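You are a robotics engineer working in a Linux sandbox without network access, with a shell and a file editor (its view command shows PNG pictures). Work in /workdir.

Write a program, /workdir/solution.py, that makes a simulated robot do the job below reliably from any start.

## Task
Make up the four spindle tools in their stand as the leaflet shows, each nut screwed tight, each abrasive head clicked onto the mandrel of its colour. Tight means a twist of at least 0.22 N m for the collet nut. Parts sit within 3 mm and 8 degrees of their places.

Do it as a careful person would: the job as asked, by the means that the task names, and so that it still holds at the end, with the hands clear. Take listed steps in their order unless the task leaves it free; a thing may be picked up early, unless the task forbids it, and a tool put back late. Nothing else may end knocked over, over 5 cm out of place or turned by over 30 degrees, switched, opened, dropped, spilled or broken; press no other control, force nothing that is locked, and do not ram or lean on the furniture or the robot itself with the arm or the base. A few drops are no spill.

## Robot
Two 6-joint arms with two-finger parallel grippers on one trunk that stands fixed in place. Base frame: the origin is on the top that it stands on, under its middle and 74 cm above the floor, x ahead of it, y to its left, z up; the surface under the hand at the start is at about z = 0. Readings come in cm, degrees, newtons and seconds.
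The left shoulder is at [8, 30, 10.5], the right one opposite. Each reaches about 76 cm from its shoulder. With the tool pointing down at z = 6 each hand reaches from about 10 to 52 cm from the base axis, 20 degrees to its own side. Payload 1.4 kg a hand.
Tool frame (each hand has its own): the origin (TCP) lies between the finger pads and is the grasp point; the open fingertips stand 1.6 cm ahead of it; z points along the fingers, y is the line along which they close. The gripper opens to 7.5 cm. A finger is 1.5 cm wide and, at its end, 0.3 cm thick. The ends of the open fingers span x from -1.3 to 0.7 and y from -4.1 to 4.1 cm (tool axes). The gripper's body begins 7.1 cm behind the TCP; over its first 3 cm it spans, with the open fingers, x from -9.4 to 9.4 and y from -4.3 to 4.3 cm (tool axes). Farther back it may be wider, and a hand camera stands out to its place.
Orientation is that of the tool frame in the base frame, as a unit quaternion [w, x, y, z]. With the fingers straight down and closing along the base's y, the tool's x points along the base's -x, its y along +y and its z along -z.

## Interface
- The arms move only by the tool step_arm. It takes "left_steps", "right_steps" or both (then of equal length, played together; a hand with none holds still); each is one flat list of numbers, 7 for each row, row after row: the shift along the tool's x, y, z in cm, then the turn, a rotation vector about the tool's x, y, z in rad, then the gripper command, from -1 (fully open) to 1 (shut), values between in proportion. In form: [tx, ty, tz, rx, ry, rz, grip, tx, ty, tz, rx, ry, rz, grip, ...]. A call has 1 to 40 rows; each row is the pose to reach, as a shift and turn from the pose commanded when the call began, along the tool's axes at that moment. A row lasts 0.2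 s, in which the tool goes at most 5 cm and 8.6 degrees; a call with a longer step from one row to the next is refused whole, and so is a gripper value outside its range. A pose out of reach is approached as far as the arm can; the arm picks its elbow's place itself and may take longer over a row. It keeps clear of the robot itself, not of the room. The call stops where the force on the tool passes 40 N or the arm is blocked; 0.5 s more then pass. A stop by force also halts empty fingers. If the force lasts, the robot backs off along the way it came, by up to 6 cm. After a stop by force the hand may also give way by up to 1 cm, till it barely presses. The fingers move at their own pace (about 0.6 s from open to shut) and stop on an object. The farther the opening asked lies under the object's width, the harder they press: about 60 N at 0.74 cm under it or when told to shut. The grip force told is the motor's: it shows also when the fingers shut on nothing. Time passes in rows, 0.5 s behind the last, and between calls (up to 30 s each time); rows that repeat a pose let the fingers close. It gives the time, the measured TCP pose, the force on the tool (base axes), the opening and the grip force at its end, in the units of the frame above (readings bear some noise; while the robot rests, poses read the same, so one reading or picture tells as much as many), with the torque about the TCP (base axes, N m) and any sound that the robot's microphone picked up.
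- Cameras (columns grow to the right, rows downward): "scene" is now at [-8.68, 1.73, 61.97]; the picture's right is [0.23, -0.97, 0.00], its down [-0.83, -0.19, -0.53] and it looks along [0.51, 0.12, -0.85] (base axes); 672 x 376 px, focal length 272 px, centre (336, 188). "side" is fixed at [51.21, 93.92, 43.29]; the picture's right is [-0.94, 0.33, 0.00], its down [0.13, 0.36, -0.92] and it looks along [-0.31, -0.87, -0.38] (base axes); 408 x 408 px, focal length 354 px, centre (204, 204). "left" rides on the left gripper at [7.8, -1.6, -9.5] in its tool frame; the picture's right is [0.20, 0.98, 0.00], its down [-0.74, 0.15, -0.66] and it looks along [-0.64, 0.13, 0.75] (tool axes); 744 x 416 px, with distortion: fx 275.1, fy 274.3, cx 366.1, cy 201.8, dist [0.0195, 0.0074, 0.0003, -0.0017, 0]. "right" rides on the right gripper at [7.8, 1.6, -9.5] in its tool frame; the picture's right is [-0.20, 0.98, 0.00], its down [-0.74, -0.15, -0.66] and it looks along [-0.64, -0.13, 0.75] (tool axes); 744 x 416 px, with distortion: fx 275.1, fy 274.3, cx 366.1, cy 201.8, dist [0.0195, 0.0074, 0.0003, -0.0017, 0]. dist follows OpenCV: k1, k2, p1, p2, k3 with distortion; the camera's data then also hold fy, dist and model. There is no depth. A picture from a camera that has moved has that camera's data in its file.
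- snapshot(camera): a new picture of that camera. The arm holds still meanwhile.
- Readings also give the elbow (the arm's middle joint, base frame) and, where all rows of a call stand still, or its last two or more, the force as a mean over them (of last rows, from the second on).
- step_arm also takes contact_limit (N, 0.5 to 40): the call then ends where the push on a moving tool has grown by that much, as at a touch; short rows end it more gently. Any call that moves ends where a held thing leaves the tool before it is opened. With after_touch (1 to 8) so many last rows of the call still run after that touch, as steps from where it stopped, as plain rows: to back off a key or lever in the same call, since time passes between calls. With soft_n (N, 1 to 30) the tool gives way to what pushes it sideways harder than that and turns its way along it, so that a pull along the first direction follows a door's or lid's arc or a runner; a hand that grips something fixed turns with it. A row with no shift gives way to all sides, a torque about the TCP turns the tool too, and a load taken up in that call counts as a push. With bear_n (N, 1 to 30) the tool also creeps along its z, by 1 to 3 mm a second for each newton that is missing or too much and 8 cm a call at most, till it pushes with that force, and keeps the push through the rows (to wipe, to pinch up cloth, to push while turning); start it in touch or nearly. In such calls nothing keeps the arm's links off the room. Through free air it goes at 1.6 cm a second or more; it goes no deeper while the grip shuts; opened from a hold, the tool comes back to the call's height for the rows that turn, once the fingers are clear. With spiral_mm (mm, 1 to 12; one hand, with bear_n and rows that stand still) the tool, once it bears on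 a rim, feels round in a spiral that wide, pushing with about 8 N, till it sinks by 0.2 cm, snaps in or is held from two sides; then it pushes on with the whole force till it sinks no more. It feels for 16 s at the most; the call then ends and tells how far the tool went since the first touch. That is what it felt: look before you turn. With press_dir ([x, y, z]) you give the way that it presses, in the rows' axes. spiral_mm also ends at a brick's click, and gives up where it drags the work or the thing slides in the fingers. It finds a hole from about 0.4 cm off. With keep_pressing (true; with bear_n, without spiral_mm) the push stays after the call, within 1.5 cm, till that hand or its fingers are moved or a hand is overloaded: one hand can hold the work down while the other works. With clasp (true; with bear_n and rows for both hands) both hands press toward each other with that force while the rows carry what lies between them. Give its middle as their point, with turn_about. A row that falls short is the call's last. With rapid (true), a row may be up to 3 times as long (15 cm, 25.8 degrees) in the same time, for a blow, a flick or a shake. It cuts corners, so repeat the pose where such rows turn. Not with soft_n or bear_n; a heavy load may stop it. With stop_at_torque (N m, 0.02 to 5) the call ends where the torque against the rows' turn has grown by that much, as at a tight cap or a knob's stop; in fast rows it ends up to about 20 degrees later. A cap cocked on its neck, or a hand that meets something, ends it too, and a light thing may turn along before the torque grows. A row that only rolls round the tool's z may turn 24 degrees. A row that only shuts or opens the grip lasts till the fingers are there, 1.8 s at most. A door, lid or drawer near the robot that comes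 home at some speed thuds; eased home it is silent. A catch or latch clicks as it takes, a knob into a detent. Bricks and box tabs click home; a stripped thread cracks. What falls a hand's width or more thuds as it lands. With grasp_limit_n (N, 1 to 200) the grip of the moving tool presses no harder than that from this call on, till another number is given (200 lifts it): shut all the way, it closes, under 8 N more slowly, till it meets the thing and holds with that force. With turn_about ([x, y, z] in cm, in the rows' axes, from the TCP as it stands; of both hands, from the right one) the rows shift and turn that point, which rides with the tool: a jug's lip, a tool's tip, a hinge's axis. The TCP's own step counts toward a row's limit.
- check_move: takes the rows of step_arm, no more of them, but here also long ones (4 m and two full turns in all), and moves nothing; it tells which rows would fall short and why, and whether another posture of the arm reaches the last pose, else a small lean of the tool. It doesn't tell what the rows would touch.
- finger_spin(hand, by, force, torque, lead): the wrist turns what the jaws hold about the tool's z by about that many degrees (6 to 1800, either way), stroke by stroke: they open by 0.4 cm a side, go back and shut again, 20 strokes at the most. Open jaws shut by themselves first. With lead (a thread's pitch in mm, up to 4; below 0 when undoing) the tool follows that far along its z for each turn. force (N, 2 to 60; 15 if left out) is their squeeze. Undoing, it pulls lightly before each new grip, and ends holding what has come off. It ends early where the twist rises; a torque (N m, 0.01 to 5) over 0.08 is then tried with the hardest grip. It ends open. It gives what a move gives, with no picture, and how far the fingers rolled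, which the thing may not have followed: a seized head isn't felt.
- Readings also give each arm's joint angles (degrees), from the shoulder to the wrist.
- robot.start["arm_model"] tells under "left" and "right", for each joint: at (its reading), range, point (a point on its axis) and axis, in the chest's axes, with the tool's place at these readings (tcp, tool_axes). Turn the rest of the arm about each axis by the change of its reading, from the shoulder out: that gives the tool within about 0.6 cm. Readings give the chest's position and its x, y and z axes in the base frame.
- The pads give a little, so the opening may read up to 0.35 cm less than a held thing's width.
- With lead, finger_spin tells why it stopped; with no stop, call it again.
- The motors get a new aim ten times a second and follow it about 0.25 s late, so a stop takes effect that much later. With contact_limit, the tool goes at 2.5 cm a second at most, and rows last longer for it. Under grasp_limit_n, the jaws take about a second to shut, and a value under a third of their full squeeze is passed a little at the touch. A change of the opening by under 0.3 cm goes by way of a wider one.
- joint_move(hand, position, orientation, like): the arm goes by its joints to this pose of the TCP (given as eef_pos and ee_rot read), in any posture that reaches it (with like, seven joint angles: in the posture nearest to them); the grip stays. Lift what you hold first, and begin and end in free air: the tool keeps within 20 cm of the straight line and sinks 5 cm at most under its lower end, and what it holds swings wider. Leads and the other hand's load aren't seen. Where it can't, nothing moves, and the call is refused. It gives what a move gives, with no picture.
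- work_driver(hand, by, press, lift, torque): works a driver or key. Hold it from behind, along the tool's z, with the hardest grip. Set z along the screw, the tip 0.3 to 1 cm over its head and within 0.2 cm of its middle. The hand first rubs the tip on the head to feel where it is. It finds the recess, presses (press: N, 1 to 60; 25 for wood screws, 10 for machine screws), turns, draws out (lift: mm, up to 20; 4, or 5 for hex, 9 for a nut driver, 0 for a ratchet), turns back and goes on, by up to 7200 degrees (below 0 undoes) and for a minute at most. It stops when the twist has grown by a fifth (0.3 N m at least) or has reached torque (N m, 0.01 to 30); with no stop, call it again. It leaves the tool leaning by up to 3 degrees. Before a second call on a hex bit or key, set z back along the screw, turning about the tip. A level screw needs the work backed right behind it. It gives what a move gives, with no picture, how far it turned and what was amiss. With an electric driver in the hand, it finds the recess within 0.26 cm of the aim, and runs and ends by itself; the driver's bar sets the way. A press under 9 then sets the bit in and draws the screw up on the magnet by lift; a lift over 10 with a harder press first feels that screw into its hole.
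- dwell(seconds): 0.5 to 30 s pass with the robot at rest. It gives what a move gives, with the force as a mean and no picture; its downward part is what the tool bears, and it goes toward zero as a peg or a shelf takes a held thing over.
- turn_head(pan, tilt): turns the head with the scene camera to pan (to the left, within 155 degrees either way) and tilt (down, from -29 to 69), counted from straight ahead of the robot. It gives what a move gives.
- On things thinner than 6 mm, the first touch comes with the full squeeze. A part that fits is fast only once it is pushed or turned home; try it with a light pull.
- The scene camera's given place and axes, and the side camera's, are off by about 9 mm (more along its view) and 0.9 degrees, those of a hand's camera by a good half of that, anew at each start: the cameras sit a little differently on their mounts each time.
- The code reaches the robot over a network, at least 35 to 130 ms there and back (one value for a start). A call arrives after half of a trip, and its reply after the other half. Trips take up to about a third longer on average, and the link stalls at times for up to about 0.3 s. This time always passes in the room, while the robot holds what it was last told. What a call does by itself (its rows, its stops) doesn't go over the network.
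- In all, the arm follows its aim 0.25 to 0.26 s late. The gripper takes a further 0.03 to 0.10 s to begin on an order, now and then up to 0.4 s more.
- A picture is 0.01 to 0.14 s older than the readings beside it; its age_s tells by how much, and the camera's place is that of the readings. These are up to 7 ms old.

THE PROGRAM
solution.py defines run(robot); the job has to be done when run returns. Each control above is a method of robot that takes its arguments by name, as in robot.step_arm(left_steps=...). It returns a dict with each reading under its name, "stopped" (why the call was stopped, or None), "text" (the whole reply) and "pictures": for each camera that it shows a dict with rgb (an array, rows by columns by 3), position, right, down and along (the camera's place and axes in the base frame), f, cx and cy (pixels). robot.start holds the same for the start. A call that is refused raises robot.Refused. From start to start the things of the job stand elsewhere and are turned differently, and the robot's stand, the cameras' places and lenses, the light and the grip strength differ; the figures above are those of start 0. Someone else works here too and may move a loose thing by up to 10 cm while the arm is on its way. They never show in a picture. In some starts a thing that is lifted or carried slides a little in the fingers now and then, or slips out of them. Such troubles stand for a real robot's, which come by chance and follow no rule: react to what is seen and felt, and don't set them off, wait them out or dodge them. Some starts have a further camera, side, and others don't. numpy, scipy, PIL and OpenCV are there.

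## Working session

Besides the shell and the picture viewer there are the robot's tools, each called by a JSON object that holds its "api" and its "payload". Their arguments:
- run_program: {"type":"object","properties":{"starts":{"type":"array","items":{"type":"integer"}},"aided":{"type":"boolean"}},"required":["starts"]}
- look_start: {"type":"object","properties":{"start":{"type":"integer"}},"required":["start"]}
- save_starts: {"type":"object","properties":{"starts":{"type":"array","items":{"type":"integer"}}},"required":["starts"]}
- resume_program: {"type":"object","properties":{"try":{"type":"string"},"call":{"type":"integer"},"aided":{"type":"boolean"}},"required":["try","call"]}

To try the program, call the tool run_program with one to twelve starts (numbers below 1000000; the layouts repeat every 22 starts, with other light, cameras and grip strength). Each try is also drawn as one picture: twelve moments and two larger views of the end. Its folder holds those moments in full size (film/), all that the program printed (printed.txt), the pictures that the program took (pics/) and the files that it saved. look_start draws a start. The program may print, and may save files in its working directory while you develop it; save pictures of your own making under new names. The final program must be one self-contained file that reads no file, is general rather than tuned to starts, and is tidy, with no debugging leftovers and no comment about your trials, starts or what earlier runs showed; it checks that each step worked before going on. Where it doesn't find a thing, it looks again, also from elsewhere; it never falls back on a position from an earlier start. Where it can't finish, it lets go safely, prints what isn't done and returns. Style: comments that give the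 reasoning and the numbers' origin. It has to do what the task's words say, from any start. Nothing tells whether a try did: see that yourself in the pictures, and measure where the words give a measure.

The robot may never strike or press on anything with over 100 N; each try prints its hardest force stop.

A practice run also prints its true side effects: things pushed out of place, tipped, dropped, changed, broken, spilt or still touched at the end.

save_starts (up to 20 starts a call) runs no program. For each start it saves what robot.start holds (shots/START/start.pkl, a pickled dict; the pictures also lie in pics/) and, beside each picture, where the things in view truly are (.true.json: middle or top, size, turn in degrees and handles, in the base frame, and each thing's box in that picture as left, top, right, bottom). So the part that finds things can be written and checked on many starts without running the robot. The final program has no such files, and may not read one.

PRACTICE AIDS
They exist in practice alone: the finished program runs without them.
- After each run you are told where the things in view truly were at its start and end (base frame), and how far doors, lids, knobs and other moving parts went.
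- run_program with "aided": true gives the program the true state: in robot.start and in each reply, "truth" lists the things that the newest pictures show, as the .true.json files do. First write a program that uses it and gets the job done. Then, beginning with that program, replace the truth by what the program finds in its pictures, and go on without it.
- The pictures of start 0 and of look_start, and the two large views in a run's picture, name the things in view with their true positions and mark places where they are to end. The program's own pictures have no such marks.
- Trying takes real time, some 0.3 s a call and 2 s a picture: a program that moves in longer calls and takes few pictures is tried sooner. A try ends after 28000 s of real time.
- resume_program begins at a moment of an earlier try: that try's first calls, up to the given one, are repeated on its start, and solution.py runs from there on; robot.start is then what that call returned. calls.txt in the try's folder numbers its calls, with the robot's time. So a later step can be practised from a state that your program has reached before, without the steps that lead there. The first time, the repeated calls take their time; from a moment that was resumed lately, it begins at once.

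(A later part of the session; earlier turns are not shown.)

```bash
cd /workdir; ls; wc -l src/*; cat go.sh build.sh
```

```text
at.py
build.sh
cal1.py
cal2.py
chk.py
crop.py
data.py
dbg.py
dev.py
eng.py
exp
fing.py
go.sh
hard.py
hard2.py
ins.py
kfit.py
kin.py
leaf.py
leaf2.py
leaf3.py
lg.sh
lib.py
meas.py
mk.sh
mod.py
mont.py
ortho.py
pics
rep.py
replay.py
resurvey.py
rob.py
runs
self1.py
self2.py
self3.py
self4.py
self5.py
sfm.py
sfm2.py
shots
sim.py
slips.py
solution.py
src
start0
stiff.py
sub.py
sv2.py
tmp
top.py
tr.sh
up.py
   173 src/a_geometry.py
   241 src/b_models.py
   156 src/c_pictures.py
   290 src/d_world.py
   194 src/e_search.py
   221 src/f_planning.py
   104 src/g_motion.py
   199 src/h_survey.py
   238 src/i_handling.py
   324 src/j_job.py
  2140 total
#!/bin/sh
# go.sh [run call]: solution.py with tracing; with arguments, set to resume from that checkpoint
cd /workdir; ./build.sh dev.py exp/trace.py
[ -n "$1" ] && echo "RESUME=('$1',$2)" >> solution.py
python -c "import ast;ast.parse(open('solution.py').read())"
#!/bin/sh
# build.sh [extra files]: lib.py = all of src; solution.py = lib + extras
cd /workdir; cat src/*.py > lib.py; cat lib.py "$@" > solution.py
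```

```bash
cd /workdir; cat src/a_geometry.py src/b_models.py
```

```text
import copy
import itertools
from types import SimpleNamespace

import cv2
import numpy as np
from scipy.spatial import ConvexHull
from scipy.spatial.transform import Rotation

# ---------------------------------------------------------------------------------------------
# Geometry. Lengths are in cm, angles in rad, poses are 4 x 4 matrices (or stacks of them).
# ---------------------------------------------------------------------------------------------

DEG = np.pi / 180
X, Y, Z = 0, 1, 2
UP = np.array([0., 0., 1.])


def norm(v):
    return np.linalg.norm(v, axis=-1)


def unit(v):
    return v / (norm(v)[..., None] + 1e-12)


def shift(v):
    v = np.asarray(v, float)
    pose = np.tile(np.eye(4), v.shape[:-1] + (1, 1))
    pose[..., :3, 3] = v
    return pose


def turn(axis, angle):
    angle = np.asarray(angle, float)
    pose = np.tile(np.eye(4), angle.shape + (1, 1))
    i, j = (axis + 1) % 3, (axis + 2) % 3
    pose[..., i, i] = pose[..., j, j] = np.cos(angle)
    pose[..., j, i] = np.sin(angle)
    pose[..., i, j] = -np.sin(angle)
    return pose


def as_pose(step):
    """The pose for a shift and a rotation vector, six numbers."""
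    step = np.asarray(step, float)
    pose = shift(step[..., :3])
    pose[..., :3, :3] = Rotation.from_rotvec(step[..., 3:]).as_matrix()
    return pose


def as_step(pose):
    return np.concatenate([place(pose), Rotation.from_matrix(pose[..., :3, :3]).as_rotvec()], -1)


def place(pose):
    return pose[..., :3, 3]


def axis_of(pose, axis=Z):
    return pose[..., :3, axis]


def inverse(pose):
    return np.linalg.inv(pose)


def carry(pose, points):
    return points @ np.swapaxes(pose[..., :3, :3], -1, -2) + place(pose)[..., None, :]


def nudged(pose, step):
    """The pose shifted, and turned about its own origin, along the axes that it is given in."""
    out = as_pose(step) @ shift(-place(pose)) @ pose
    out[..., :3, 3] += place(pose)
    return out


def laid_on(pose, other):
    """The pose brought to the other's origin and z axis by the least turn."""
    across = np.cross(axis_of(pose), axis_of(other))
    angle = np.arctan2(norm(across), axis_of(pose) @ axis_of(other))
    return nudged(pose, np.r_[place(other) - place(pose), unit(across) * angle])


def tilt_of(pose):
    return np.arccos(np.clip(pose[..., Z, Z], -1, 1))


def heading_of(pose):
    return np.arctan2(pose[..., Y, X], pose[..., X, X])


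def twists(origin, axes=np.eye(3)):
    """How unit shifts along, and turns about, three axes at an origin move space (6 x 6)."""
    return np.block([[axes, np.cross(origin, axes.T).T], [np.zeros((3, 3)), axes]])


def grid(*ranges):
    return [a.ravel() for a in np.meshgrid(*ranges, indexing='ij')]


# ---------------------------------------------------------------------------------------------
# The arm. Link lengths and joint ranges are those of robot.start["arm_model"], with the zeros
# and signs of the joints chosen so that one chain serves both arms.
# ---------------------------------------------------------------------------------------------

BASES = {'left': (6., 30., 0.), 'right': (6., -30., 0.)}
UPPER_ARM, FOREARM, FOREARM_RISE, WRIST = 26.4, 24.5, 6., 7.4
LINKS = shift([(0, 0, 0), (2, 0, 10.5), (0, 0, UPPER_ARM), (FOREARM, 0, FOREARM_RISE),
               (0, 0, -WRIST), (0, 0, 0)])
JOINT_AXES = (Z, Y, Y, Y, X, Z)
JOINT_LOW = np.array([-148, -88, -88, -178, -88, -118]) * DEG
JOINT_HIGH = np.array([148, 118, 85, -2, 88, 118]) * DEG
DOWN = turn(Y, np.pi)                       # a tool that points straight down
WRIST_TO_TOOL = DOWN @ shift((4.4, 0, 16.63))


def chain(joints):
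    """The frames of the six joints and of the tool, from the arm's own base."""
    frames, frame = [], np.eye(4)
    for k, axis in enumerate(JOINT_AXES):
        frame = frame @ LINKS[k] @ turn(axis, joints[..., k])
        frames.append(frame)
    return np.stack(frames + [frame @ WRIST_TO_TOOL], -3)


def solve_chain(tool):
    """The joints for a tool pose, elbow up; NaN where the wrist is out of reach."""
    wrist = tool @ inverse(WRIST_TO_TOOL)
    x, y, z = np.moveaxis(place(wrist), -1, 0)
    swing = np.arctan2(y, x)
    m = turn(Z, -swing) @ wrist
    pitch = np.arctan2(m[..., X, Z], m[..., Z, Z])
    out = np.hypot(x, y) - LINKS[1, X, 3] + WRIST * np.sin(pitch)
    up = z - LINKS[1, Z, 3] + WRIST * np.cos(pitch)
    span = np.hypot(out, up)
    cosine = (span**2 + UPPER_ARM**2 - FOREARM**2 - FOREARM_RISE**2) / (2 * span * UPPER_ARM)
    shoulder = np.arctan2(out, up) - np.arccos(np.where(abs(cosine) < 1, cosine, np.nan))
    fore = np.arctan2(out - UPPER_ARM * np.sin(shoulder), up - UPPER_ARM * np.cos(shoulder))
    fore = (fore - np.arctan2(FOREARM, FOREARM_RISE) + np.pi) % (2 * np.pi) - np.pi
    return np.stack([swing, shoulder, fore - shoulder, pitch - fore,
                     -np.arcsin(np.clip(m[..., Y, Z], -1, 1)),
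                     np.arctan2(m[..., Y, X], m[..., Y, Y])], -1)


def joint_room(joints):
    """How far the tightest joint is from its stop; negative out of reach."""
    return np.nan_to_num(np.minimum(joints - JOINT_LOW, JOINT_HIGH - joints).min(-1), nan=-1)


def joint_twists(frames):
    """How a unit turn of each joint moves space, one joint a row."""
    axes = np.stack([axis_of(frames[..., k, :, :], a) for k, a in enumerate(JOINT_AXES)], -2)
    return np.concatenate([np.cross(place(frames)[..., :6, :], axes), axes], -1)


def tip_moves(frames):
    """How a unit turn of each joint shifts the TCP: 3 x 6."""
    moves = joint_twists(frames)
    return (moves[:, :3] + np.cross(moves[:, 3:], place(frames[6]))).T


def gravity_torque(frames):
    """The torque on each joint in kg m, from rough masses at the elbow, wrist and hand."""
    moves, torque = joint_twists(frames), 0
    for k, mass, centre in ((2, 1., (0, 0, 0)), (3, 1.2, (0, 0, 0)), (6, 1., (-3.5, 0, -11))):
        point = carry(frames[..., k, :, :], np.array([centre], float))
        rise = (moves[..., :3] + np.cross(moves[..., 3:], point))[..., Z]
        torque = torque + mass * rise * (np.arange(6) < k) / 100
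    return torque


# ---------------------------------------------------------------------------------------------
# Colours. A pixel is divided by the table's colour in the same picture, which takes out the
# light and the camera's cast. Its three features are log brightness, red - green and
# blue - green, the last two compressed so that near-greys stay apart.
# ---------------------------------------------------------------------------------------------

# Mean and spread of the three features, measured on pictures of each material.
COLOURS = {
    'table':  ((0.00, 0.00, 0.00), (0.22, 0.25, 0.30)),
    'blue':   ((-0.70, -2.10, 2.70), (0.30, 0.30, 0.25)),
    'hole':   ((-2.00, -2.00, 2.50), (0.60, 0.80, 0.70)),
    'grey':   ((-0.15, -0.90, 1.90), (0.25, 0.35, 0.25)),
    'rail':   ((-0.95, -0.50, 1.80), (0.25, 0.45, 0.35)),
    'white':  ((0.15, -0.50, 1.30), (0.30, 0.40, 0.45)),
    'paper':  ((0.15, -0.25, 1.15), (0.28, 0.30, 0.35)),
    'wall':   ((0.00, -0.80, 1.65), (0.28, 0.35, 0.35)),
    'red':    ((-0.55, 3.70, 0.00), (0.40, 0.35, 1.00)),
    'azure':  ((-0.45, -2.20, 3.10), (0.45, 0.50, 0.35)),
    'yellow': ((-0.45, 2.30, -3.50), (0.35, 0.40, 0.30)),
    'shade':  ((-0.50, 0.00, 0.00), (0.40, 0.45, 0.60)),
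    'steel':  ((-0.40, -0.40, 1.30), (0.40, 0.55, 0.70)),
    'black':  ((-1.20, -0.20, 1.40), (0.40, 0.60, 0.75)),
    'brass':  ((-0.60, 2.30, -3.00), (0.35, 0.35, 0.35)),
    'brown':  ((-0.95, 2.90, -1.10), (0.45, 0.30, 0.60)),
    'felt':   ((0.00, 0.00, 0.00), (0.22, 0.25, 0.30)),     # just the table's colour
    'maroon': ((-0.50, 2.70, 1.80), (0.25, 0.25, 0.35)),
    'bore':   ((-1.00, -0.70, 1.80), (0.70, 0.55, 0.50)),
    'finger': ((-1.00, -0.20, 1.30), (0.45, 0.55, 0.70)),
    'robot':  ((0.00, 0.00, 0.00), (9.00, 9.00, 9.00)),     # anything; never used as evidence
}
MATERIAL = SimpleNamespace(**{name: k for k, name in enumerate(COLOURS)})
BINS = 36                                                   # 36 ** 3 cells fit in 16 bits
FEATURE_LOW, FEATURE_HIGH = np.array([-3., -4.3, -4.3]), np.array([1., 4.3, 4.3])


def colour_features(relative):
    light = relative.mean(-1, keepdims=True) + .05
    tint = (relative[..., [0, 2]] - relative[..., [1]]) / light
    return np.concatenate([np.log(light / 1.05), np.arcsinh(tint / .05)], -1)


def colour_cells(relative):
    scaled = (colour_features(relative) - FEATURE_LOW) / (FEATURE_HIGH - FEATURE_LOW)
    cell = np.clip(scaled * BINS, 0, BINS - 1).astype(np.uint16)
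    return (cell[..., 0] * BINS + cell[..., 1]) * BINS + cell[..., 2]


def colour_odds():
    """For each material and colour cell, the log odds against a colour drawn at random."""
    cells = np.stack(grid(*[(np.arange(BINS) + .5) / BINS] * 3), -1)
    features = FEATURE_LOW + cells * (FEATURE_HIGH - FEATURE_LOW)
    odds = np.array([(1 + (((features - mean) / spread) ** 2).sum(1) / 8) ** -5.5
                     for mean, spread in COLOURS.values()])     # Student's t: glints and blur
    return np.log(1 + odds / odds.mean(1, keepdims=True)).astype(np.float32)


ODDS = colour_odds()


# ---------------------------------------------------------------------------------------------
# Shapes, each a union of convex solids. All sizes were measured by fitting these very models
# to close pictures; they are good to about half a millimetre.
# ---------------------------------------------------------------------------------------------

class Solid:
    def __init__(self, points, material):
        self.points, self.material = np.array(points, float), getattr(MATERIAL, material)
        hull = ConvexHull(self.points)
        _, first, face = np.unique(hull.equations.round(4) + 0., axis=0,
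                                   return_index=True, return_inverse=True)
        face = face.ravel()
        self.planes = hull.equations[first]
        self.ball = ball_round(self.points)
        mine, corner = np.nonzero(face[:, None] < face[hull.neighbors])
        ends = hull.simplices[mine[:, None], (corner[:, None] + [1, 2]) % 3]
        self.edges = self.points[ends]
        self.flanks = self.planes[np.c_[face[mine], face[hull.neighbors[mine, corner]]], :3]


class Shape:
    def __init__(self, *solids):
        self.solids = solids
        self.points = np.vstack([s.points for s in solids])
        self.edges = np.vstack([s.edges for s in solids])
        self.flanks = np.vstack([s.flanks for s in solids])
        self.sharp = (self.flanks[:, 0] * self.flanks[:, 1]).sum(1) < np.cos(28 * DEG)
        self.ball = ball_round(self.points)
        self.height, self.radius = self.points[:, Z].max(), norm(self.points[:, :2]).max()
        self.probes = None


def ball_round(points):
    centre = (points.min(0) + points.max(0)) / 2
    return centre, norm(points - centre).max()


def box(xs, ys, zs, material):
    return Solid(list(itertools.product(xs, ys, zs)), material)


def lathe(profile, material, x=0., y=0., sides=24):
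    """A turned solid from (radius, height) pairs; the polygon has the circle's mean radius."""
    angles = np.arange(sides) * 2 * np.pi / sides
    ring = (1 + (np.pi / sides) ** 2 / 3) * np.c_[np.cos(angles), np.sin(angles)]
    return Solid([(x + r * c, y + r * s, z) for r, z in profile for c, s in ring], material)


def spot(radius, z, material, x=0., y=0.):
    """The mouth of a hole, drawn as a thin disc."""
    return lathe([(radius, z - .01), (radius, z + .005)], material, x, y)


STAND_TOP = 6.
STATIONS = (10.8, 3.6, -3.6, -10.8)         # the holes along the stand, from left to right
LABEL_COLOURS = ('white', 'red', 'azure', 'yellow')
RACK_SLOTS, RACK_FLOOR = (6.75, 2.25, -2.25, -6.75), .4
FLANGE_LOW, FLANGE_HIGH, CHUCK_TOP = 4.65, 6.17, 9.6


def stand_shape(labels):
    depth = (-3.18, 3.18)
    solids = [box(depth, (-15, 15), (5.5, STAND_TOP), 'grey'),
              box((-3.18, -2.9), (-15, 15), (2.15, STAND_TOP), 'grey')]
    for side in (-1, 1):
        rail = ((1.98, STAND_TOP), (1.98, 6.4), (2.2, 6.7), (3., 6.7), (3., STAND_TOP))
        solids += [Solid([(side * x, y, z) for x, z in rail for y in (-14.5, 14.5)], 'rail'),
                   box(depth, (side * 14.23, side * 15), (0, STAND_TOP), 'grey'),
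                   box(depth, (side * 14.23, side * 17.2), (0, .4), 'grey')]
        solids += [lathe([(.52, .4), (.52, .75)], 'rail', x, side * 16.2, 8) for x in (-2, 2)]
    for y, colour in zip(STATIONS, labels):
        solids += [spot(1.6, STAND_TOP, 'shade', 0, y),
                   box((-3.19, -3.17), (y - 3.25, y + 3.25), (2.94, 5.1), colour)]
    return Shape(*solids)


def strip_shape(half_width, half_length, pegs):
    return Shape(box((-half_width, half_width), (-half_length, half_length), (0, .78), 'blue'),
                 *[lathe([(.27, .78), (.27, 1.47)], 'steel', 0, y, 8) for y in pegs])


def chuck_shape():
    """The flange is a disc of radius 2.3 with flats 1.9 from the axis, facing along x."""
    arc = np.linspace(-1, 1, 9) * np.arcsin(1.9 / 2.3)
    flange = [(2.3 * np.sin(a), side * 2.3 * np.cos(a), z)
              for side in (-1, 1) for a in arc for z in (FLANGE_LOW, FLANGE_HIGH)]
    return Shape(lathe([(.84, 0), (1.55, FLANGE_LOW)], 'steel'), Solid(flange, 'black'),
                 lathe([(1.6, FLANGE_HIGH), (1.6, CHUCK_TOP)], 'steel'),
                 spot(1.3, CHUCK_TOP, 'bore'))


def mandrel_shape(colour):
    return Shape(lathe([(.49, 0), (.49, 7.2)], colour),
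                 lathe([(.36, 7.2), (.36, 8), (.25, 8.22), (.1, 8.3)], 'steel', sides=12))


def finger_shape(side):
    """A finger in the tool's axes, its pad in the plane y = 0."""
    def section(z, front, back, inner, outer, back_outer):
        return [(front, side * inner, z), (front, side * outer, z),
                (back, side * inner, z), (back, side * back_outer, z)]
    knuckle = section(-.64, .55, -2.51, .02, .65, .33)
    tip = section(1.66, .56, -.44, 0, .31, .31) + section(1.39, .5, -.82, 0, .31, .31)
    root = section(-5.26, .56, -7.02, .43, 2.53, 2.53) + section(-6, .56, -7.5, .43, 2.5, 2.5)
    heel = section(-3.2, -4.8, -5.2, .4, 1.6, 1.6) + section(-5, -5, -9.7, .3, 2.5, 2.6)
    return Shape(Solid(tip + knuckle, 'finger'), Solid(knuckle + root, 'finger'),
                 Solid(heel + section(-6, -5, -9.7, .3, 2.5, 2.6), 'robot'))


SHAPES = {
    'stand': stand_shape(LABEL_COLOURS),
    'leaflet': Shape(Solid([(x + thick, y, z) for x, z in ((-.3, 0), (14.85, 26.3))     # A3, leaning 30 degrees
                            for y in (-21, 21) for thick in (0, .15)], 'paper')),
    'block': Shape(box((-6.5, 6.5), (-6.5, 6.5), (0, 5.17), 'blue'),
                   *[spot(1.65, 5.17, 'hole', x, y) for x in (-3.6, 3.6) for y in (-3.6, 3.6)]),
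    'rack': Shape(box((-1.8, 1.8), (-9, 9), (0, 2.96), 'blue')),
    'long strip': strip_shape(2, 10.5, (-7.8, 0, 7.8)),
    'short strip': strip_shape(1.8, 9, RACK_SLOTS),
    'chuck': chuck_shape(),
    'collet': Shape(lathe([(.91, 0), (1.19, 1.2), (1.19, 3.1), (1.05, 3.3)], 'brass'),
                    spot(.6, 3.3, 'bore')),
    'nut': Shape(lathe([(2.11, 0), (2.11, 1.81), (1.8, 2.3)], 'black'), spot(.58, 2.3, 'bore')),
    'router bit': Shape(lathe([(.49, 0), (.49, 8.9), (.4, 9)], 'steel')),
    'red mandrel': mandrel_shape('red'),
    'blue mandrel': mandrel_shape('azure'),
    'yellow mandrel': mandrel_shape('yellow'),
    'flap wheel': Shape(lathe([(1, 0), (1, 1.48)], 'red'),
                        lathe([(2.18, 1.48), (2.18, 3.75)], 'brown'), spot(.88, 3.8, 'red')),
    'felt bob': Shape(lathe([(1.05, 0), (1.05, 1.38)], 'azure'),
                      lathe([(1.6, 1.38), (1.6, 3.5), (1.15, 4.4), (.5, 5)], 'felt')),
    'disc pad': Shape(lathe([(1, 0), (1, 1.7)], 'yellow'),
                      lathe([(1, 1.7), (2.5, 2.34), (2.5, 2.5)], 'yellow'),
                      lathe([(2.5, 2.5), (2.5, 3)], 'maroon')),
}
LANDMARKS = ('stand', 'block', 'rack', 'long strip', 'short strip')
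SHANKS = {'white': 'router bit', 'red': 'red mandrel', 'azure': 'blue mandrel', 'yellow': 'yellow mandrel'}
HEADS = {'red': 'flap wheel', 'azure': 'felt bob', 'yellow': 'disc pad'}
ROUND = ('collet', 'nut', *SHANKS.values(), *HEADS.values())
FINGERS = {side: finger_shape(side) for side in (-1, 1)}

# The rest of the robot, roughly and a little large: it only hides things. One shape a frame.
LIMBS = {
    0: Shape(lathe([(5, 0), (5, 14)], 'robot', 1, 0, 8)),
    1: Shape(box((-3.6, 3.6), (-4.2, 4.2), (-4, 30), 'robot')),
    2: Shape(box((-3.5, 28), (-4.2, 4.2), (-3, 9.5), 'robot')),
    3: Shape(box((-4, 4), (-4.5, 4.5), (-11, 4), 'robot'), box((3, 9.8), (-4, 4), (-10.6, -2.8), 'robot')),
    6: Shape(box((-9.8, 1.1), (-6.5, 6.5), (-9, -5.4), 'robot'),
             box((-9.6, -.8), (-3.6, 3.6), (-18, -9), 'robot')),
}
STALK = Shape(box((-2, 10), (-3.2, 3.2), (-13, -9), 'robot'))
FOOTINGS = Shape(Solid([(x + dx, dy, z) for x, z in ((0, 0), (-12, 50))       # the head's mast
                        for dx in (-2.5, 2.5) for dy in (-2.3, 2.3)], 'robot'),
                 lathe([(5.8, 0), (5.8, 4), (3.5, 10)], 'robot', sides=12),
                 *[box((x - 4.2, x + 4.2), (y - 10.2, y + 10.2), (0, .6), 'robot')
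                   for x, y, _ in BASES.values()])

# The robot will not move a hand into these parts of itself, margins included. Their sizes were
# mapped with check_move: mast and base plates in the base frame, the rest in an arm's frames.
KEEP_OUT = Shape(Solid([(x + dx, dy, z) for x, z in ((0, 0), (-12, 50))
                        for dx in (-3.7, 3.7) for dy in (-1.7, 1.7)], 'robot'),
                 lathe([(5.8, 0), (5.8, 5.2)], 'robot', sides=12), lathe([(3.6, 0), (3.6, 10)], 'robot', sides=12),
                 *[box((x - 4.3, x + 4.3), (y - 11.2, y + 11.2), (0, 6.1), 'robot') for x, y, _ in BASES.values()])
OWN_LIMBS = {0: Shape(box((-5, 5.7), (-3.6, 3.6), (6, 13.8), 'robot')),
             1: Shape(box((-4, 4.5), (-2.1, 2.1), (-3.7, 28), 'robot'))}


class Body:
    """A shape at a pose: in the base frame, or in the tool frame of the arm that holds it."""

    def __init__(self, kind, pose, shape=None, holder=None):
        self.kind, self.pose, self.holder = kind, pose, holder
        self.shape = shape or SHAPES[kind]

    def nudge(self, step):
        moved = nudged(self.pose, step)
        # Pictures say nothing of how a round part is turned about its axis.
        self.pose = laid_on(self.pose, moved) if self.kind in ROUND else moved

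    def middle(self, pose=None):
        return carry(self.pose if pose is None else pose, self.shape.ball[0][None])[0]
```

```bash
cd /workdir; cat src/f_planning.py src/g_motion.py
```

```text
# ---------------------------------------------------------------------------------------------
# Planning. The arm is a set of balls; a ball's distance from a convex solid is taken as its
# largest distance from any face's plane, which is never too optimistic.
# ---------------------------------------------------------------------------------------------

FULL_OPENING = 7.5
FAR = 3.                                    # gaps wider than this are all the same
HIGH = np.array([-15, 5, -45, 0]) * DEG     # shoulder to wrist: the hand drawn in, 30 cm up
PARKED = {name: np.r_[np.sign(y) * 60 * DEG, HIGH, 0] for name, (_, y, _) in BASES.items()}
OVERHEAD = 11.                              # clears the tallest loose thing, a chuck on a strip
FINGER_GAPS = (.7, .5, .35)                 # between each open finger and the part, as room allows

# How high on itself each part is held, how far ahead of the TCP, and how wide it is there.
# The collet is taken by the very tips, which must stay above the chuck that it goes into.
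GRIPS = {kind: SimpleNamespace(height=height, depth=depth, width=width)
         for kinds, height, depth, width in (
             (['chuck'], 8.3, .5, 3.2), (['collet'], 2.65, 1.2, 2.38), (['nut'], 1.1, .9, 4.22),
             (['router bit', 'red mandrel', 'blue mandrel', 'yellow mandrel'], 5.8, .6, .98),
             (['flap wheel'], 2.7, .8, 4.36), (['felt bob'], 2.5, .8, 3.2), (['disc pad'], 2.65, .8, 5))
         for kind in kinds}
LEANS, SPINS = np.arange(-136, 140, 4) * DEG, np.arange(0, 360, 10) * DEG


def grasp_of(kind, lean, spin, depth=None):
    """The tool in a part's frame. The fingers close across the part's axis, come from the side
    opposite to spin, and lean away from that axis, the camera's side lowest."""
    grip = GRIPS[kind]
    return (shift(UP * grip.height) @ turn(Z, spin) @ turn(Y, -lean) @ DOWN @
            shift((.1, 0, -(depth or grip.depth))))


def hand_balls(arm, width):
    """Rows of x, y, z and radius in the tool frame; away from the tips they are padded."""
    balls = []
    for z, back, count, inner, thick in ((1.5, -.6, 3, 0, .32), (.8, -1.3, 4, 0, .42),
                                         (0, -2, 4, 0, .56), (-1, -2.9, 4, 0, .85),
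                                         (-2, -3.9, 4, .1, 1.25), (-3.3, -5.4, 4, .2, 1.85),
                                         (-4.6, -8, 5, .3, 2.4), (-5.8, -9.8, 6, .2, 2.75)):
        balls += [(x, side * (width + inner + thick) / 2, z, (thick - inner) / 2) for side in (-1, 1)
                  for x in np.linspace(back + thick / 3, .56 - thick / 3, count)]
    balls += [(x, y, -7.6, 1.7) for x in np.linspace(-8.5, -.4, 5) for y in (-3.1, -1, 1, 3.1)]
    side = place(CAMERA_MOUNTS[arm.name])[Y]
    balls += [(8.5, side, -10.8, 2.1)] + [(x, side * (x + 4) / 12, -11.7, 1.4) for x in (0, 2, 4, 6)]
    return np.array(balls + [(-8, 0, -9.8, 2.3), (-4.4, 0, -11.5, 3.7), (-4.4, 0, -15.5, 3.7)])


LIMB_BALLS = {1: np.array([(0, 0, z, 4.2) for z in (3, 9, 15, 21, 26.4)]),
              2: np.array([(x, 0, 6 * min(x / 6, 1), 4.5) for x in (6, 12, 18, 24.5)]),
              3: np.array([(0, 0, -7, 4.2), (6.7, 0, -6.7, 4.7)])}


def load_balls(shape, in_hand):
    """Points on a held part's rims."""
    points = shape.points[::2]
    return np.c_[carry(in_hand, points), np.zeros(len(points))]


def gaps(centres, radii, obstacles, floor=0.):
    """The smallest gap, for each row of balls, to the floor and the obstacles."""
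    flat, radius = centres.reshape(-1, 3), np.resize(radii, centres.size // 3)
    x, y, z = np.ascontiguousarray(flat.T)
    gap = np.minimum(z - radius - floor, FAR)
    for shape, pose in obstacles:
        corners = carry(pose, shape.points)
        low, high = corners.min(0) - FAR, corners.max(0) + FAR
        near = np.flatnonzero((y + radius > low[Y]) & (y - radius < high[Y]))
        near = near[(z[near] - radius[near] < high[Z]) & (x[near] + radius[near] > low[X]) &
                    (x[near] - radius[near] < high[X])]
        if len(near):
            local = (flat[near] - place(pose)) @ pose[:3, :3]
            apart = np.min([(local @ s.planes[:, :3].T + s.planes[:, 3]).max(1) for s in shape.solids], 0)
            gap[near] = np.minimum(gap[near], apart - radius[near])
    return gap.reshape(centres.shape[:-1]).min(-1)


def overlap(one, other):
    """Whether the axis of either body runs through the other."""
    return any(gaps(carry(a.pose, np.outer((.2, .5, .8), UP * a.shape.height)), 0, [(b.shape, b.pose)], -FAR) < .2
               for a, b in ((one, other), (other, one)))


def self_gap(arm, joints, hand):
    """How far a hand's balls are from where the robot refuses to go; it judges by its readings."""
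    frames = shift(BASES[arm.name]) @ chain(joints)
    return np.min([gaps(carry(inverse(frame) @ frames[:, 6], hand[:, :3]), hand[:, 3], [(shape, np.eye(4))], -99)
                   for frame, shape in [(np.eye(4), KEEP_OUT)] + [(frames[:, k], s) for k, s in OWN_LIMBS.items()]], 0)


def above(arm, joints):
    """The joints 7 cm straight up, leaning outward as far as the wrist then needs; a list of one or none."""
    tool, across = arm.tool(joints), np.array([np.sin(joints[0]), -np.cos(joints[0]), 0])
    found = arm.joints_for(np.array([nudged(tool, np.r_[7 * UP, across * lean * DEG]) for lean in range(0, 41, 5)]))
    return list(found[joint_room(found) > 3 * DEG][:1])


def worth_seeing(points, cameras, near):
    """How well a hand's camera sees each point from each pose: best from close by and above."""
    local = carry(inverse(cameras), points)
    across, down = (local[..., k] / np.maximum(local[..., Z], .1) for k in (X, Y))
    # The picture spans 1.3 by 0.72 each way; the fingers fill a wedge from its middle down.
    shown = (abs(across) < 1.2) & (abs(down) < .66) & (down < np.maximum(-.2, abs(across) - .7))
    distance = norm(local)
    steep = np.clip(2 * (place(cameras)[:, Z:] - points[:, Z]) / distance - .4, 0, 1)
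    return (shown * np.minimum(1, near / distance) * steep / (1 + .3 * across**2)).astype(np.float32)


class Planner:
    def __init__(self, world):
        self.world, self.clutter = world, []

    def obstacles(self, arm, without=()):
        """All that an arm may run into. To be without the other arm is to have it parked."""
        bodies = [b for b in self.world.bodies + self.clutter if b not in without and b.holder is not arm]
        found = [(b.shape, self.world.pose_of(b)) for b in bodies] + [(FOOTINGS, np.eye(4))]
        other = self.world.other(arm)
        frames = other.frames(PARKED[other.name] if other in without else other.joints)
        found += [(shape, frames[k]) for k, shape in LIMBS.items()] + [(STALK, frames[6])]
        return found + [(shape, frames[6] @ shift((0, side * other.width / 2, 0)))
                        for side, shape in FINGERS.items()]

    def clearance(self, arm, joints, width, load=None, without=()):
        """At each row of joints the gap round the arm, and the height of its lowest point.
        The load is a held part's balls."""
        frames, hand = arm.frames(joints), hand_balls(arm, width)
        hand = hand if load is None else np.vstack([hand, load])
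        balls = {6: hand, 2: LIMB_BALLS[2], 3: LIMB_BALLS[3]}
        centres = np.concatenate([carry(frames[:, k], b[:, :3]) for k, b in balls.items()], 1)
        radii = np.concatenate([b[:, 3] for b in balls.values()])
        gap = gaps(centres, radii, self.obstacles(arm, without))
        own = self_gap(arm, joints, hand)   # has its margin built in, so it only has to be positive
        return np.where(own > 0, gap, np.minimum(gap, own)), (centres[..., Z] - radii).min(1)

    def path(self, arm, goal, width):
        """Corners of a free path in joint space: straight if it can be, else by way of height.
        Since things may have been moved, it keeps overhead except near its ends."""
        load = load_balls(arm.load.shape, arm.load.pose) if arm.load else None
        start = arm.joints
        end_gaps, end_lows = self.clearance(arm, np.array([start, goal]), width, load)

        def grade(corners):
            """3 for a roomy path overhead, 2 for a roomy one, 1 for a tight one, 0 if it is blocked."""
            joints = np.vstack([np.linspace(a, b, int(abs(b - a).max() / (2 * DEG)) + 2)
                                for a, b in zip(corners, corners[1:])])
            tips = place(arm.tool(joints))
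            off = tips[:, None] - tips[[0, -1]]
            gap, low = self.clearance(arm, joints, width, load)
            # Near its ends a path cannot be asked for more room than the ends have.
            tight, roomy = ((gap > (end_gaps - .2 * abs(end_gaps) - .05 + growth * norm(off)).min(1).clip(max=most)).all()
                            for growth, most in ((.05, .7), (.2, 2.5)))
            high = (low > (end_lows - 1 + .5 * norm(off[..., :2])).min(1).clip(max=OVERHEAD)).all()
            return int(tight) + roomy + (roomy and high)

        def raised(joints, part):
            return np.r_[joints[0], joints[1:5] + part * (HIGH - joints[1:5]), joints[5]]

        ways = [[]] + [[raised((start + goal) / 2, part)] for part in (.3, .6)]
        outs, ins = ([[], above(arm, end)] + [[raised(end, part)] for part in (.3, .6, 1)] +
                     [above(arm, end) + [raised(end, 1)]] for end in (start, goal))
        ways += [out + into[::-1] for out in outs for into in ins]
        ways.sort(key=lambda way: abs(np.diff([start, *way, goal], axis=0)).max(1).sum() + .2 * len(way))
        for _ in range(40):
            wander = self.world.random.normal(size=(2, 6)) * (.2, .15, .15, .3, .3, .5)
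            way = np.array([raised(start, .5), raised(goal, .5)]) + wander
            ways.append(list(np.clip(way, JOINT_LOW + .1, JOINT_HIGH - .1)))
        best, found = 0, None
        for way in ways:
            best, found = max((best, found), (grade([start, *way, goal]), way + [goal]), key=lambda b: b[0])
            if best == 3:
                break
        return found

    def viewpoint(self, arm, points, weights, near, around=None):
        """Corners of a path to where the hand's camera sees the most weight of these points, and
        what each is worth from there. Closer than near is worth no more. If joints are given to
        stay around, the view is sought there."""
        random = self.world.random
        if around is None:
            towards = points[weights > 0] - BASES[arm.name]
            bearings = (np.arctan2(towards[:, Y], towards[:, X]) / DEG).clip(-140, 140)
            low = (max(bearings.min() - 40, -130), -40, -50, -70, -50, -112)
            high = (min(bearings.max() + 40, 130), 70, 60, -5, 50, 112)
            joints, around, hurry = random.uniform(low, high, (12000, 6)) * DEG, arm.joints, .06
        else:
            joints, hurry = around + (random.normal(size=(4000, 6)) * (6, 14, 14, 18, 10, 15) - (0, 10, 5, 0, 0, 0)) * DEG, .4
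        cameras = arm.tool(joints) @ arm.mount()
        keep = (cameras[:, Z, Z] < -.4) & (place(cameras)[:, Z] > OVERHEAD + 7) & (joint_room(joints) > 3 * DEG)
        joints, cameras = joints[keep], cameras[keep]
        worth = np.vstack([worth_seeing(points, batch, near) for batch in np.array_split(cameras, 30)])
        best = np.argsort(-worth @ weights * (1 - hurry * abs(joints - around).max(1)))[:600]
        for batch in np.array_split(best, 6) if len(best) > 5 else ():
            gap, low = self.clearance(arm, joints[batch], FULL_OPENING)
            for k in batch[(gap >= FAR - .5) & (low > OVERHEAD + 1.5)][:2]:
                way = self.path(arm, joints[k], FULL_OPENING)
                if way and worth[k] @ weights > 0:
                    return way, worth[k]
        return None, 0 * weights

    def strain(self, arm, body, pose, grasps, rise):
        """The cost of each grasp of a body at a pose, as the hand comes down on it from a height
        and goes up again; infinite where a joint comes near its stop or the hand near anything."""
        tools, width = pose @ grasps, GRIPS[body.kind].width + 2 * FINGER_GAPS[-1]
        hand, cost = hand_balls(arm, width), np.full(len(grasps), np.inf)
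        able = np.flatnonzero((carry(tools, hand[:, :3])[..., Z] - hand[:, 3]).min(1) > .1)
        joints = arm.joints_for(shift(np.outer((0, .5, 1), UP * rise))[:, None] @ tools[able])
        room = joint_room(joints).min(0) / DEG
        able, joints, room = able[room > 4], joints[:, room > 4], room[room > 4]
        if len(able):
            gap = self.clearance(arm, joints.reshape(-1, 6), width, without=(body, self.world.other(arm)))[0]
            own = gaps(carry(grasps[able], hand[:, :3]), hand[:, 3], [(body.shape, np.eye(4))], -99)
            gap = np.minimum(gap.reshape(3, -1).min(0), own + .5)
            # An arm that is nearly straight needs large, uncertain joint moves for small steps.
            straight = np.maximum(-joints[..., 2].min(0) / DEG - 35, 0) / 15
            cost[able] = np.where(gap > .1, 8 / room + .25 / np.maximum(gap, .1) + straight, np.inf)
        return cost

    def opening(self, arm, body, joints):
        """How far to open the fingers round a body, so that they are as clear of it as of all else."""
        def room(gap):
            width = GRIPS[body.kind].width + 2 * gap
            return min(gap, self.clearance(arm, joints[None], width, without=(body, self.world.other(arm)))[0][0] + .1)
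        return GRIPS[body.kind].width + 2 * max(FINGER_GAPS, key=lambda gap: room(gap) + .1 * gap)
# ---------------------------------------------------------------------------------------------
# Driving the robot. Every move is given from the measured pose, so that whatever the soft
# joints left over from the move before is made up for.
# ---------------------------------------------------------------------------------------------

class Trouble(Exception):
    """A step did not work as it should."""


def row_share(joints):
    """The steps between rows of joints, as shares of the 5 cm and 8.6 degrees that a row may go."""
    tools = chain(joints)[:, 6]
    steps = as_step(inverse(tools[:-1]) @ tools[1:])
    return np.maximum(norm(steps[:, :3]) / 4.5, norm(steps[:, 3:]) / (8.3 * DEG))


class Driver:
    def __init__(self, robot):
        self.robot, self.world = robot, World()
        self.planner, self.arms = Planner(self.world), list(self.world.arms.values())
        self.opening = {arm: FULL_OPENING for arm in self.arms}
        self.views, self.heard = [], ''
        self.read(robot.start)

    def read(self, reply):
        self.reply = reply
        self.heard += ' '.join(line for line in reply['text'].split('\n') if line.startswith('heard'))
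        for arm in self.arms:
            arm.read(reply)
        return reply

    def rows(self, arm, joints, **options):
        """Plays rows of joint readings, 0.2 s each, and returns why they stopped, if they did."""
        joints = np.vstack([arm.joints, joints])
        parts = row_share(joints).astype(int) + 1
        joints = np.vstack([np.linspace(a, b, n + 1)[1:] for a, b, n in zip(joints, joints[1:], parts)])
        origin, tools = chain(arm.joints)[6], chain(joints)[:, 6]
        grip = 1 - 2 * self.opening[arm] / FULL_OPENING
        for first in range(0, len(tools), 40):
            steps = as_step(inverse(origin) @ tools[first:first + 40])
            options[arm.name + '_steps'] = np.c_[steps, np.full(len(steps), grip)].ravel().tolist()
            if self.read(self.robot.step_arm(**options))['stopped']:
                break
            origin = tools[first:first + 40][-1]
        if arm.load and arm.width < .3:
            raise Trouble(f'the {arm.load.kind} slipped out of the fingers')
        if "robot's body" in self.reply['text']:
            raise Trouble(f'the {arm.name} arm would have met the robot')
        return self.reply['stopped']

    def follow(self, arm, corners):
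        """Runs along a planned path, easing into each corner, since the arm lags by 0.25 s."""
        rows, start = [], arm.joints
        for end in corners:
            for count in itertools.count(2):
                t = np.linspace(0, 1, count + 1)[:, None]
                joints = start + (end - start) * (t - .13 * np.sin(2 * np.pi * t))
                if row_share(joints).max() < 1:
                    break
            rows, start = rows + list(joints[1:]), end
        if self.rows(arm, rows):
            raise Trouble(f'the {arm.name} arm was stopped on its way: {self.reply["stopped"]}')

    def travel(self, arm, joints):
        way = self.planner.path(arm, joints, max(arm.width, self.opening[arm]))
        if not way:
            raise Trouble(f'no free path for the {arm.name} arm')
        self.follow(arm, way)

    def slide(self, arm, tool, step=1.2, rest=0, **options):
        """Moves the tool straight to a true pose, by so many cm a row."""
        start = arm.tool()
        change = np.r_[place(tool) - place(start), as_step(tool @ inverse(start))[3:]]
        count = int(max(norm(change[:3]) / step, norm(change[3:]) / (6 * DEG))) + 1
        joints = arm.joints_for(np.array([nudged(start, change * min(k / count, 1))
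                                          for k in range(1, count + rest + 1)]))
        if joint_room(joints).min() < 0:
            raise Trouble(f'the {arm.name} arm cannot reach')
        return self.rows(arm, joints, **options)

    def grip(self, arm, opening, **options):
        self.opening[arm] = min(opening, FULL_OPENING)
        self.rows(arm, [arm.joints] * 2, **options)
        return arm.width

    def park(self, arm):
        """Draws the arm in and swings it outward, where it is out of the way and out of view."""
        if abs(arm.joints - PARKED[arm.name]).max() > 3 * DEG:
            self.travel(arm, PARKED[arm.name])

    def picture(self, camera):
        view = self.world.view(camera, self.robot.snapshot(camera=camera)['pictures'][camera])
        self.views.append(view)
        return view

    def look(self, camera, **options):
        return self.world.fit(self.picture(camera), **options)

    def head_picture(self, point):
        pan = np.arctan2(point[Y], point[X] + 16) / DEG         # the head turns 16 cm behind the origin
        self.read(self.robot.turn_head(pan=float(pan), tilt=56.))
        return self.picture('scene')
```

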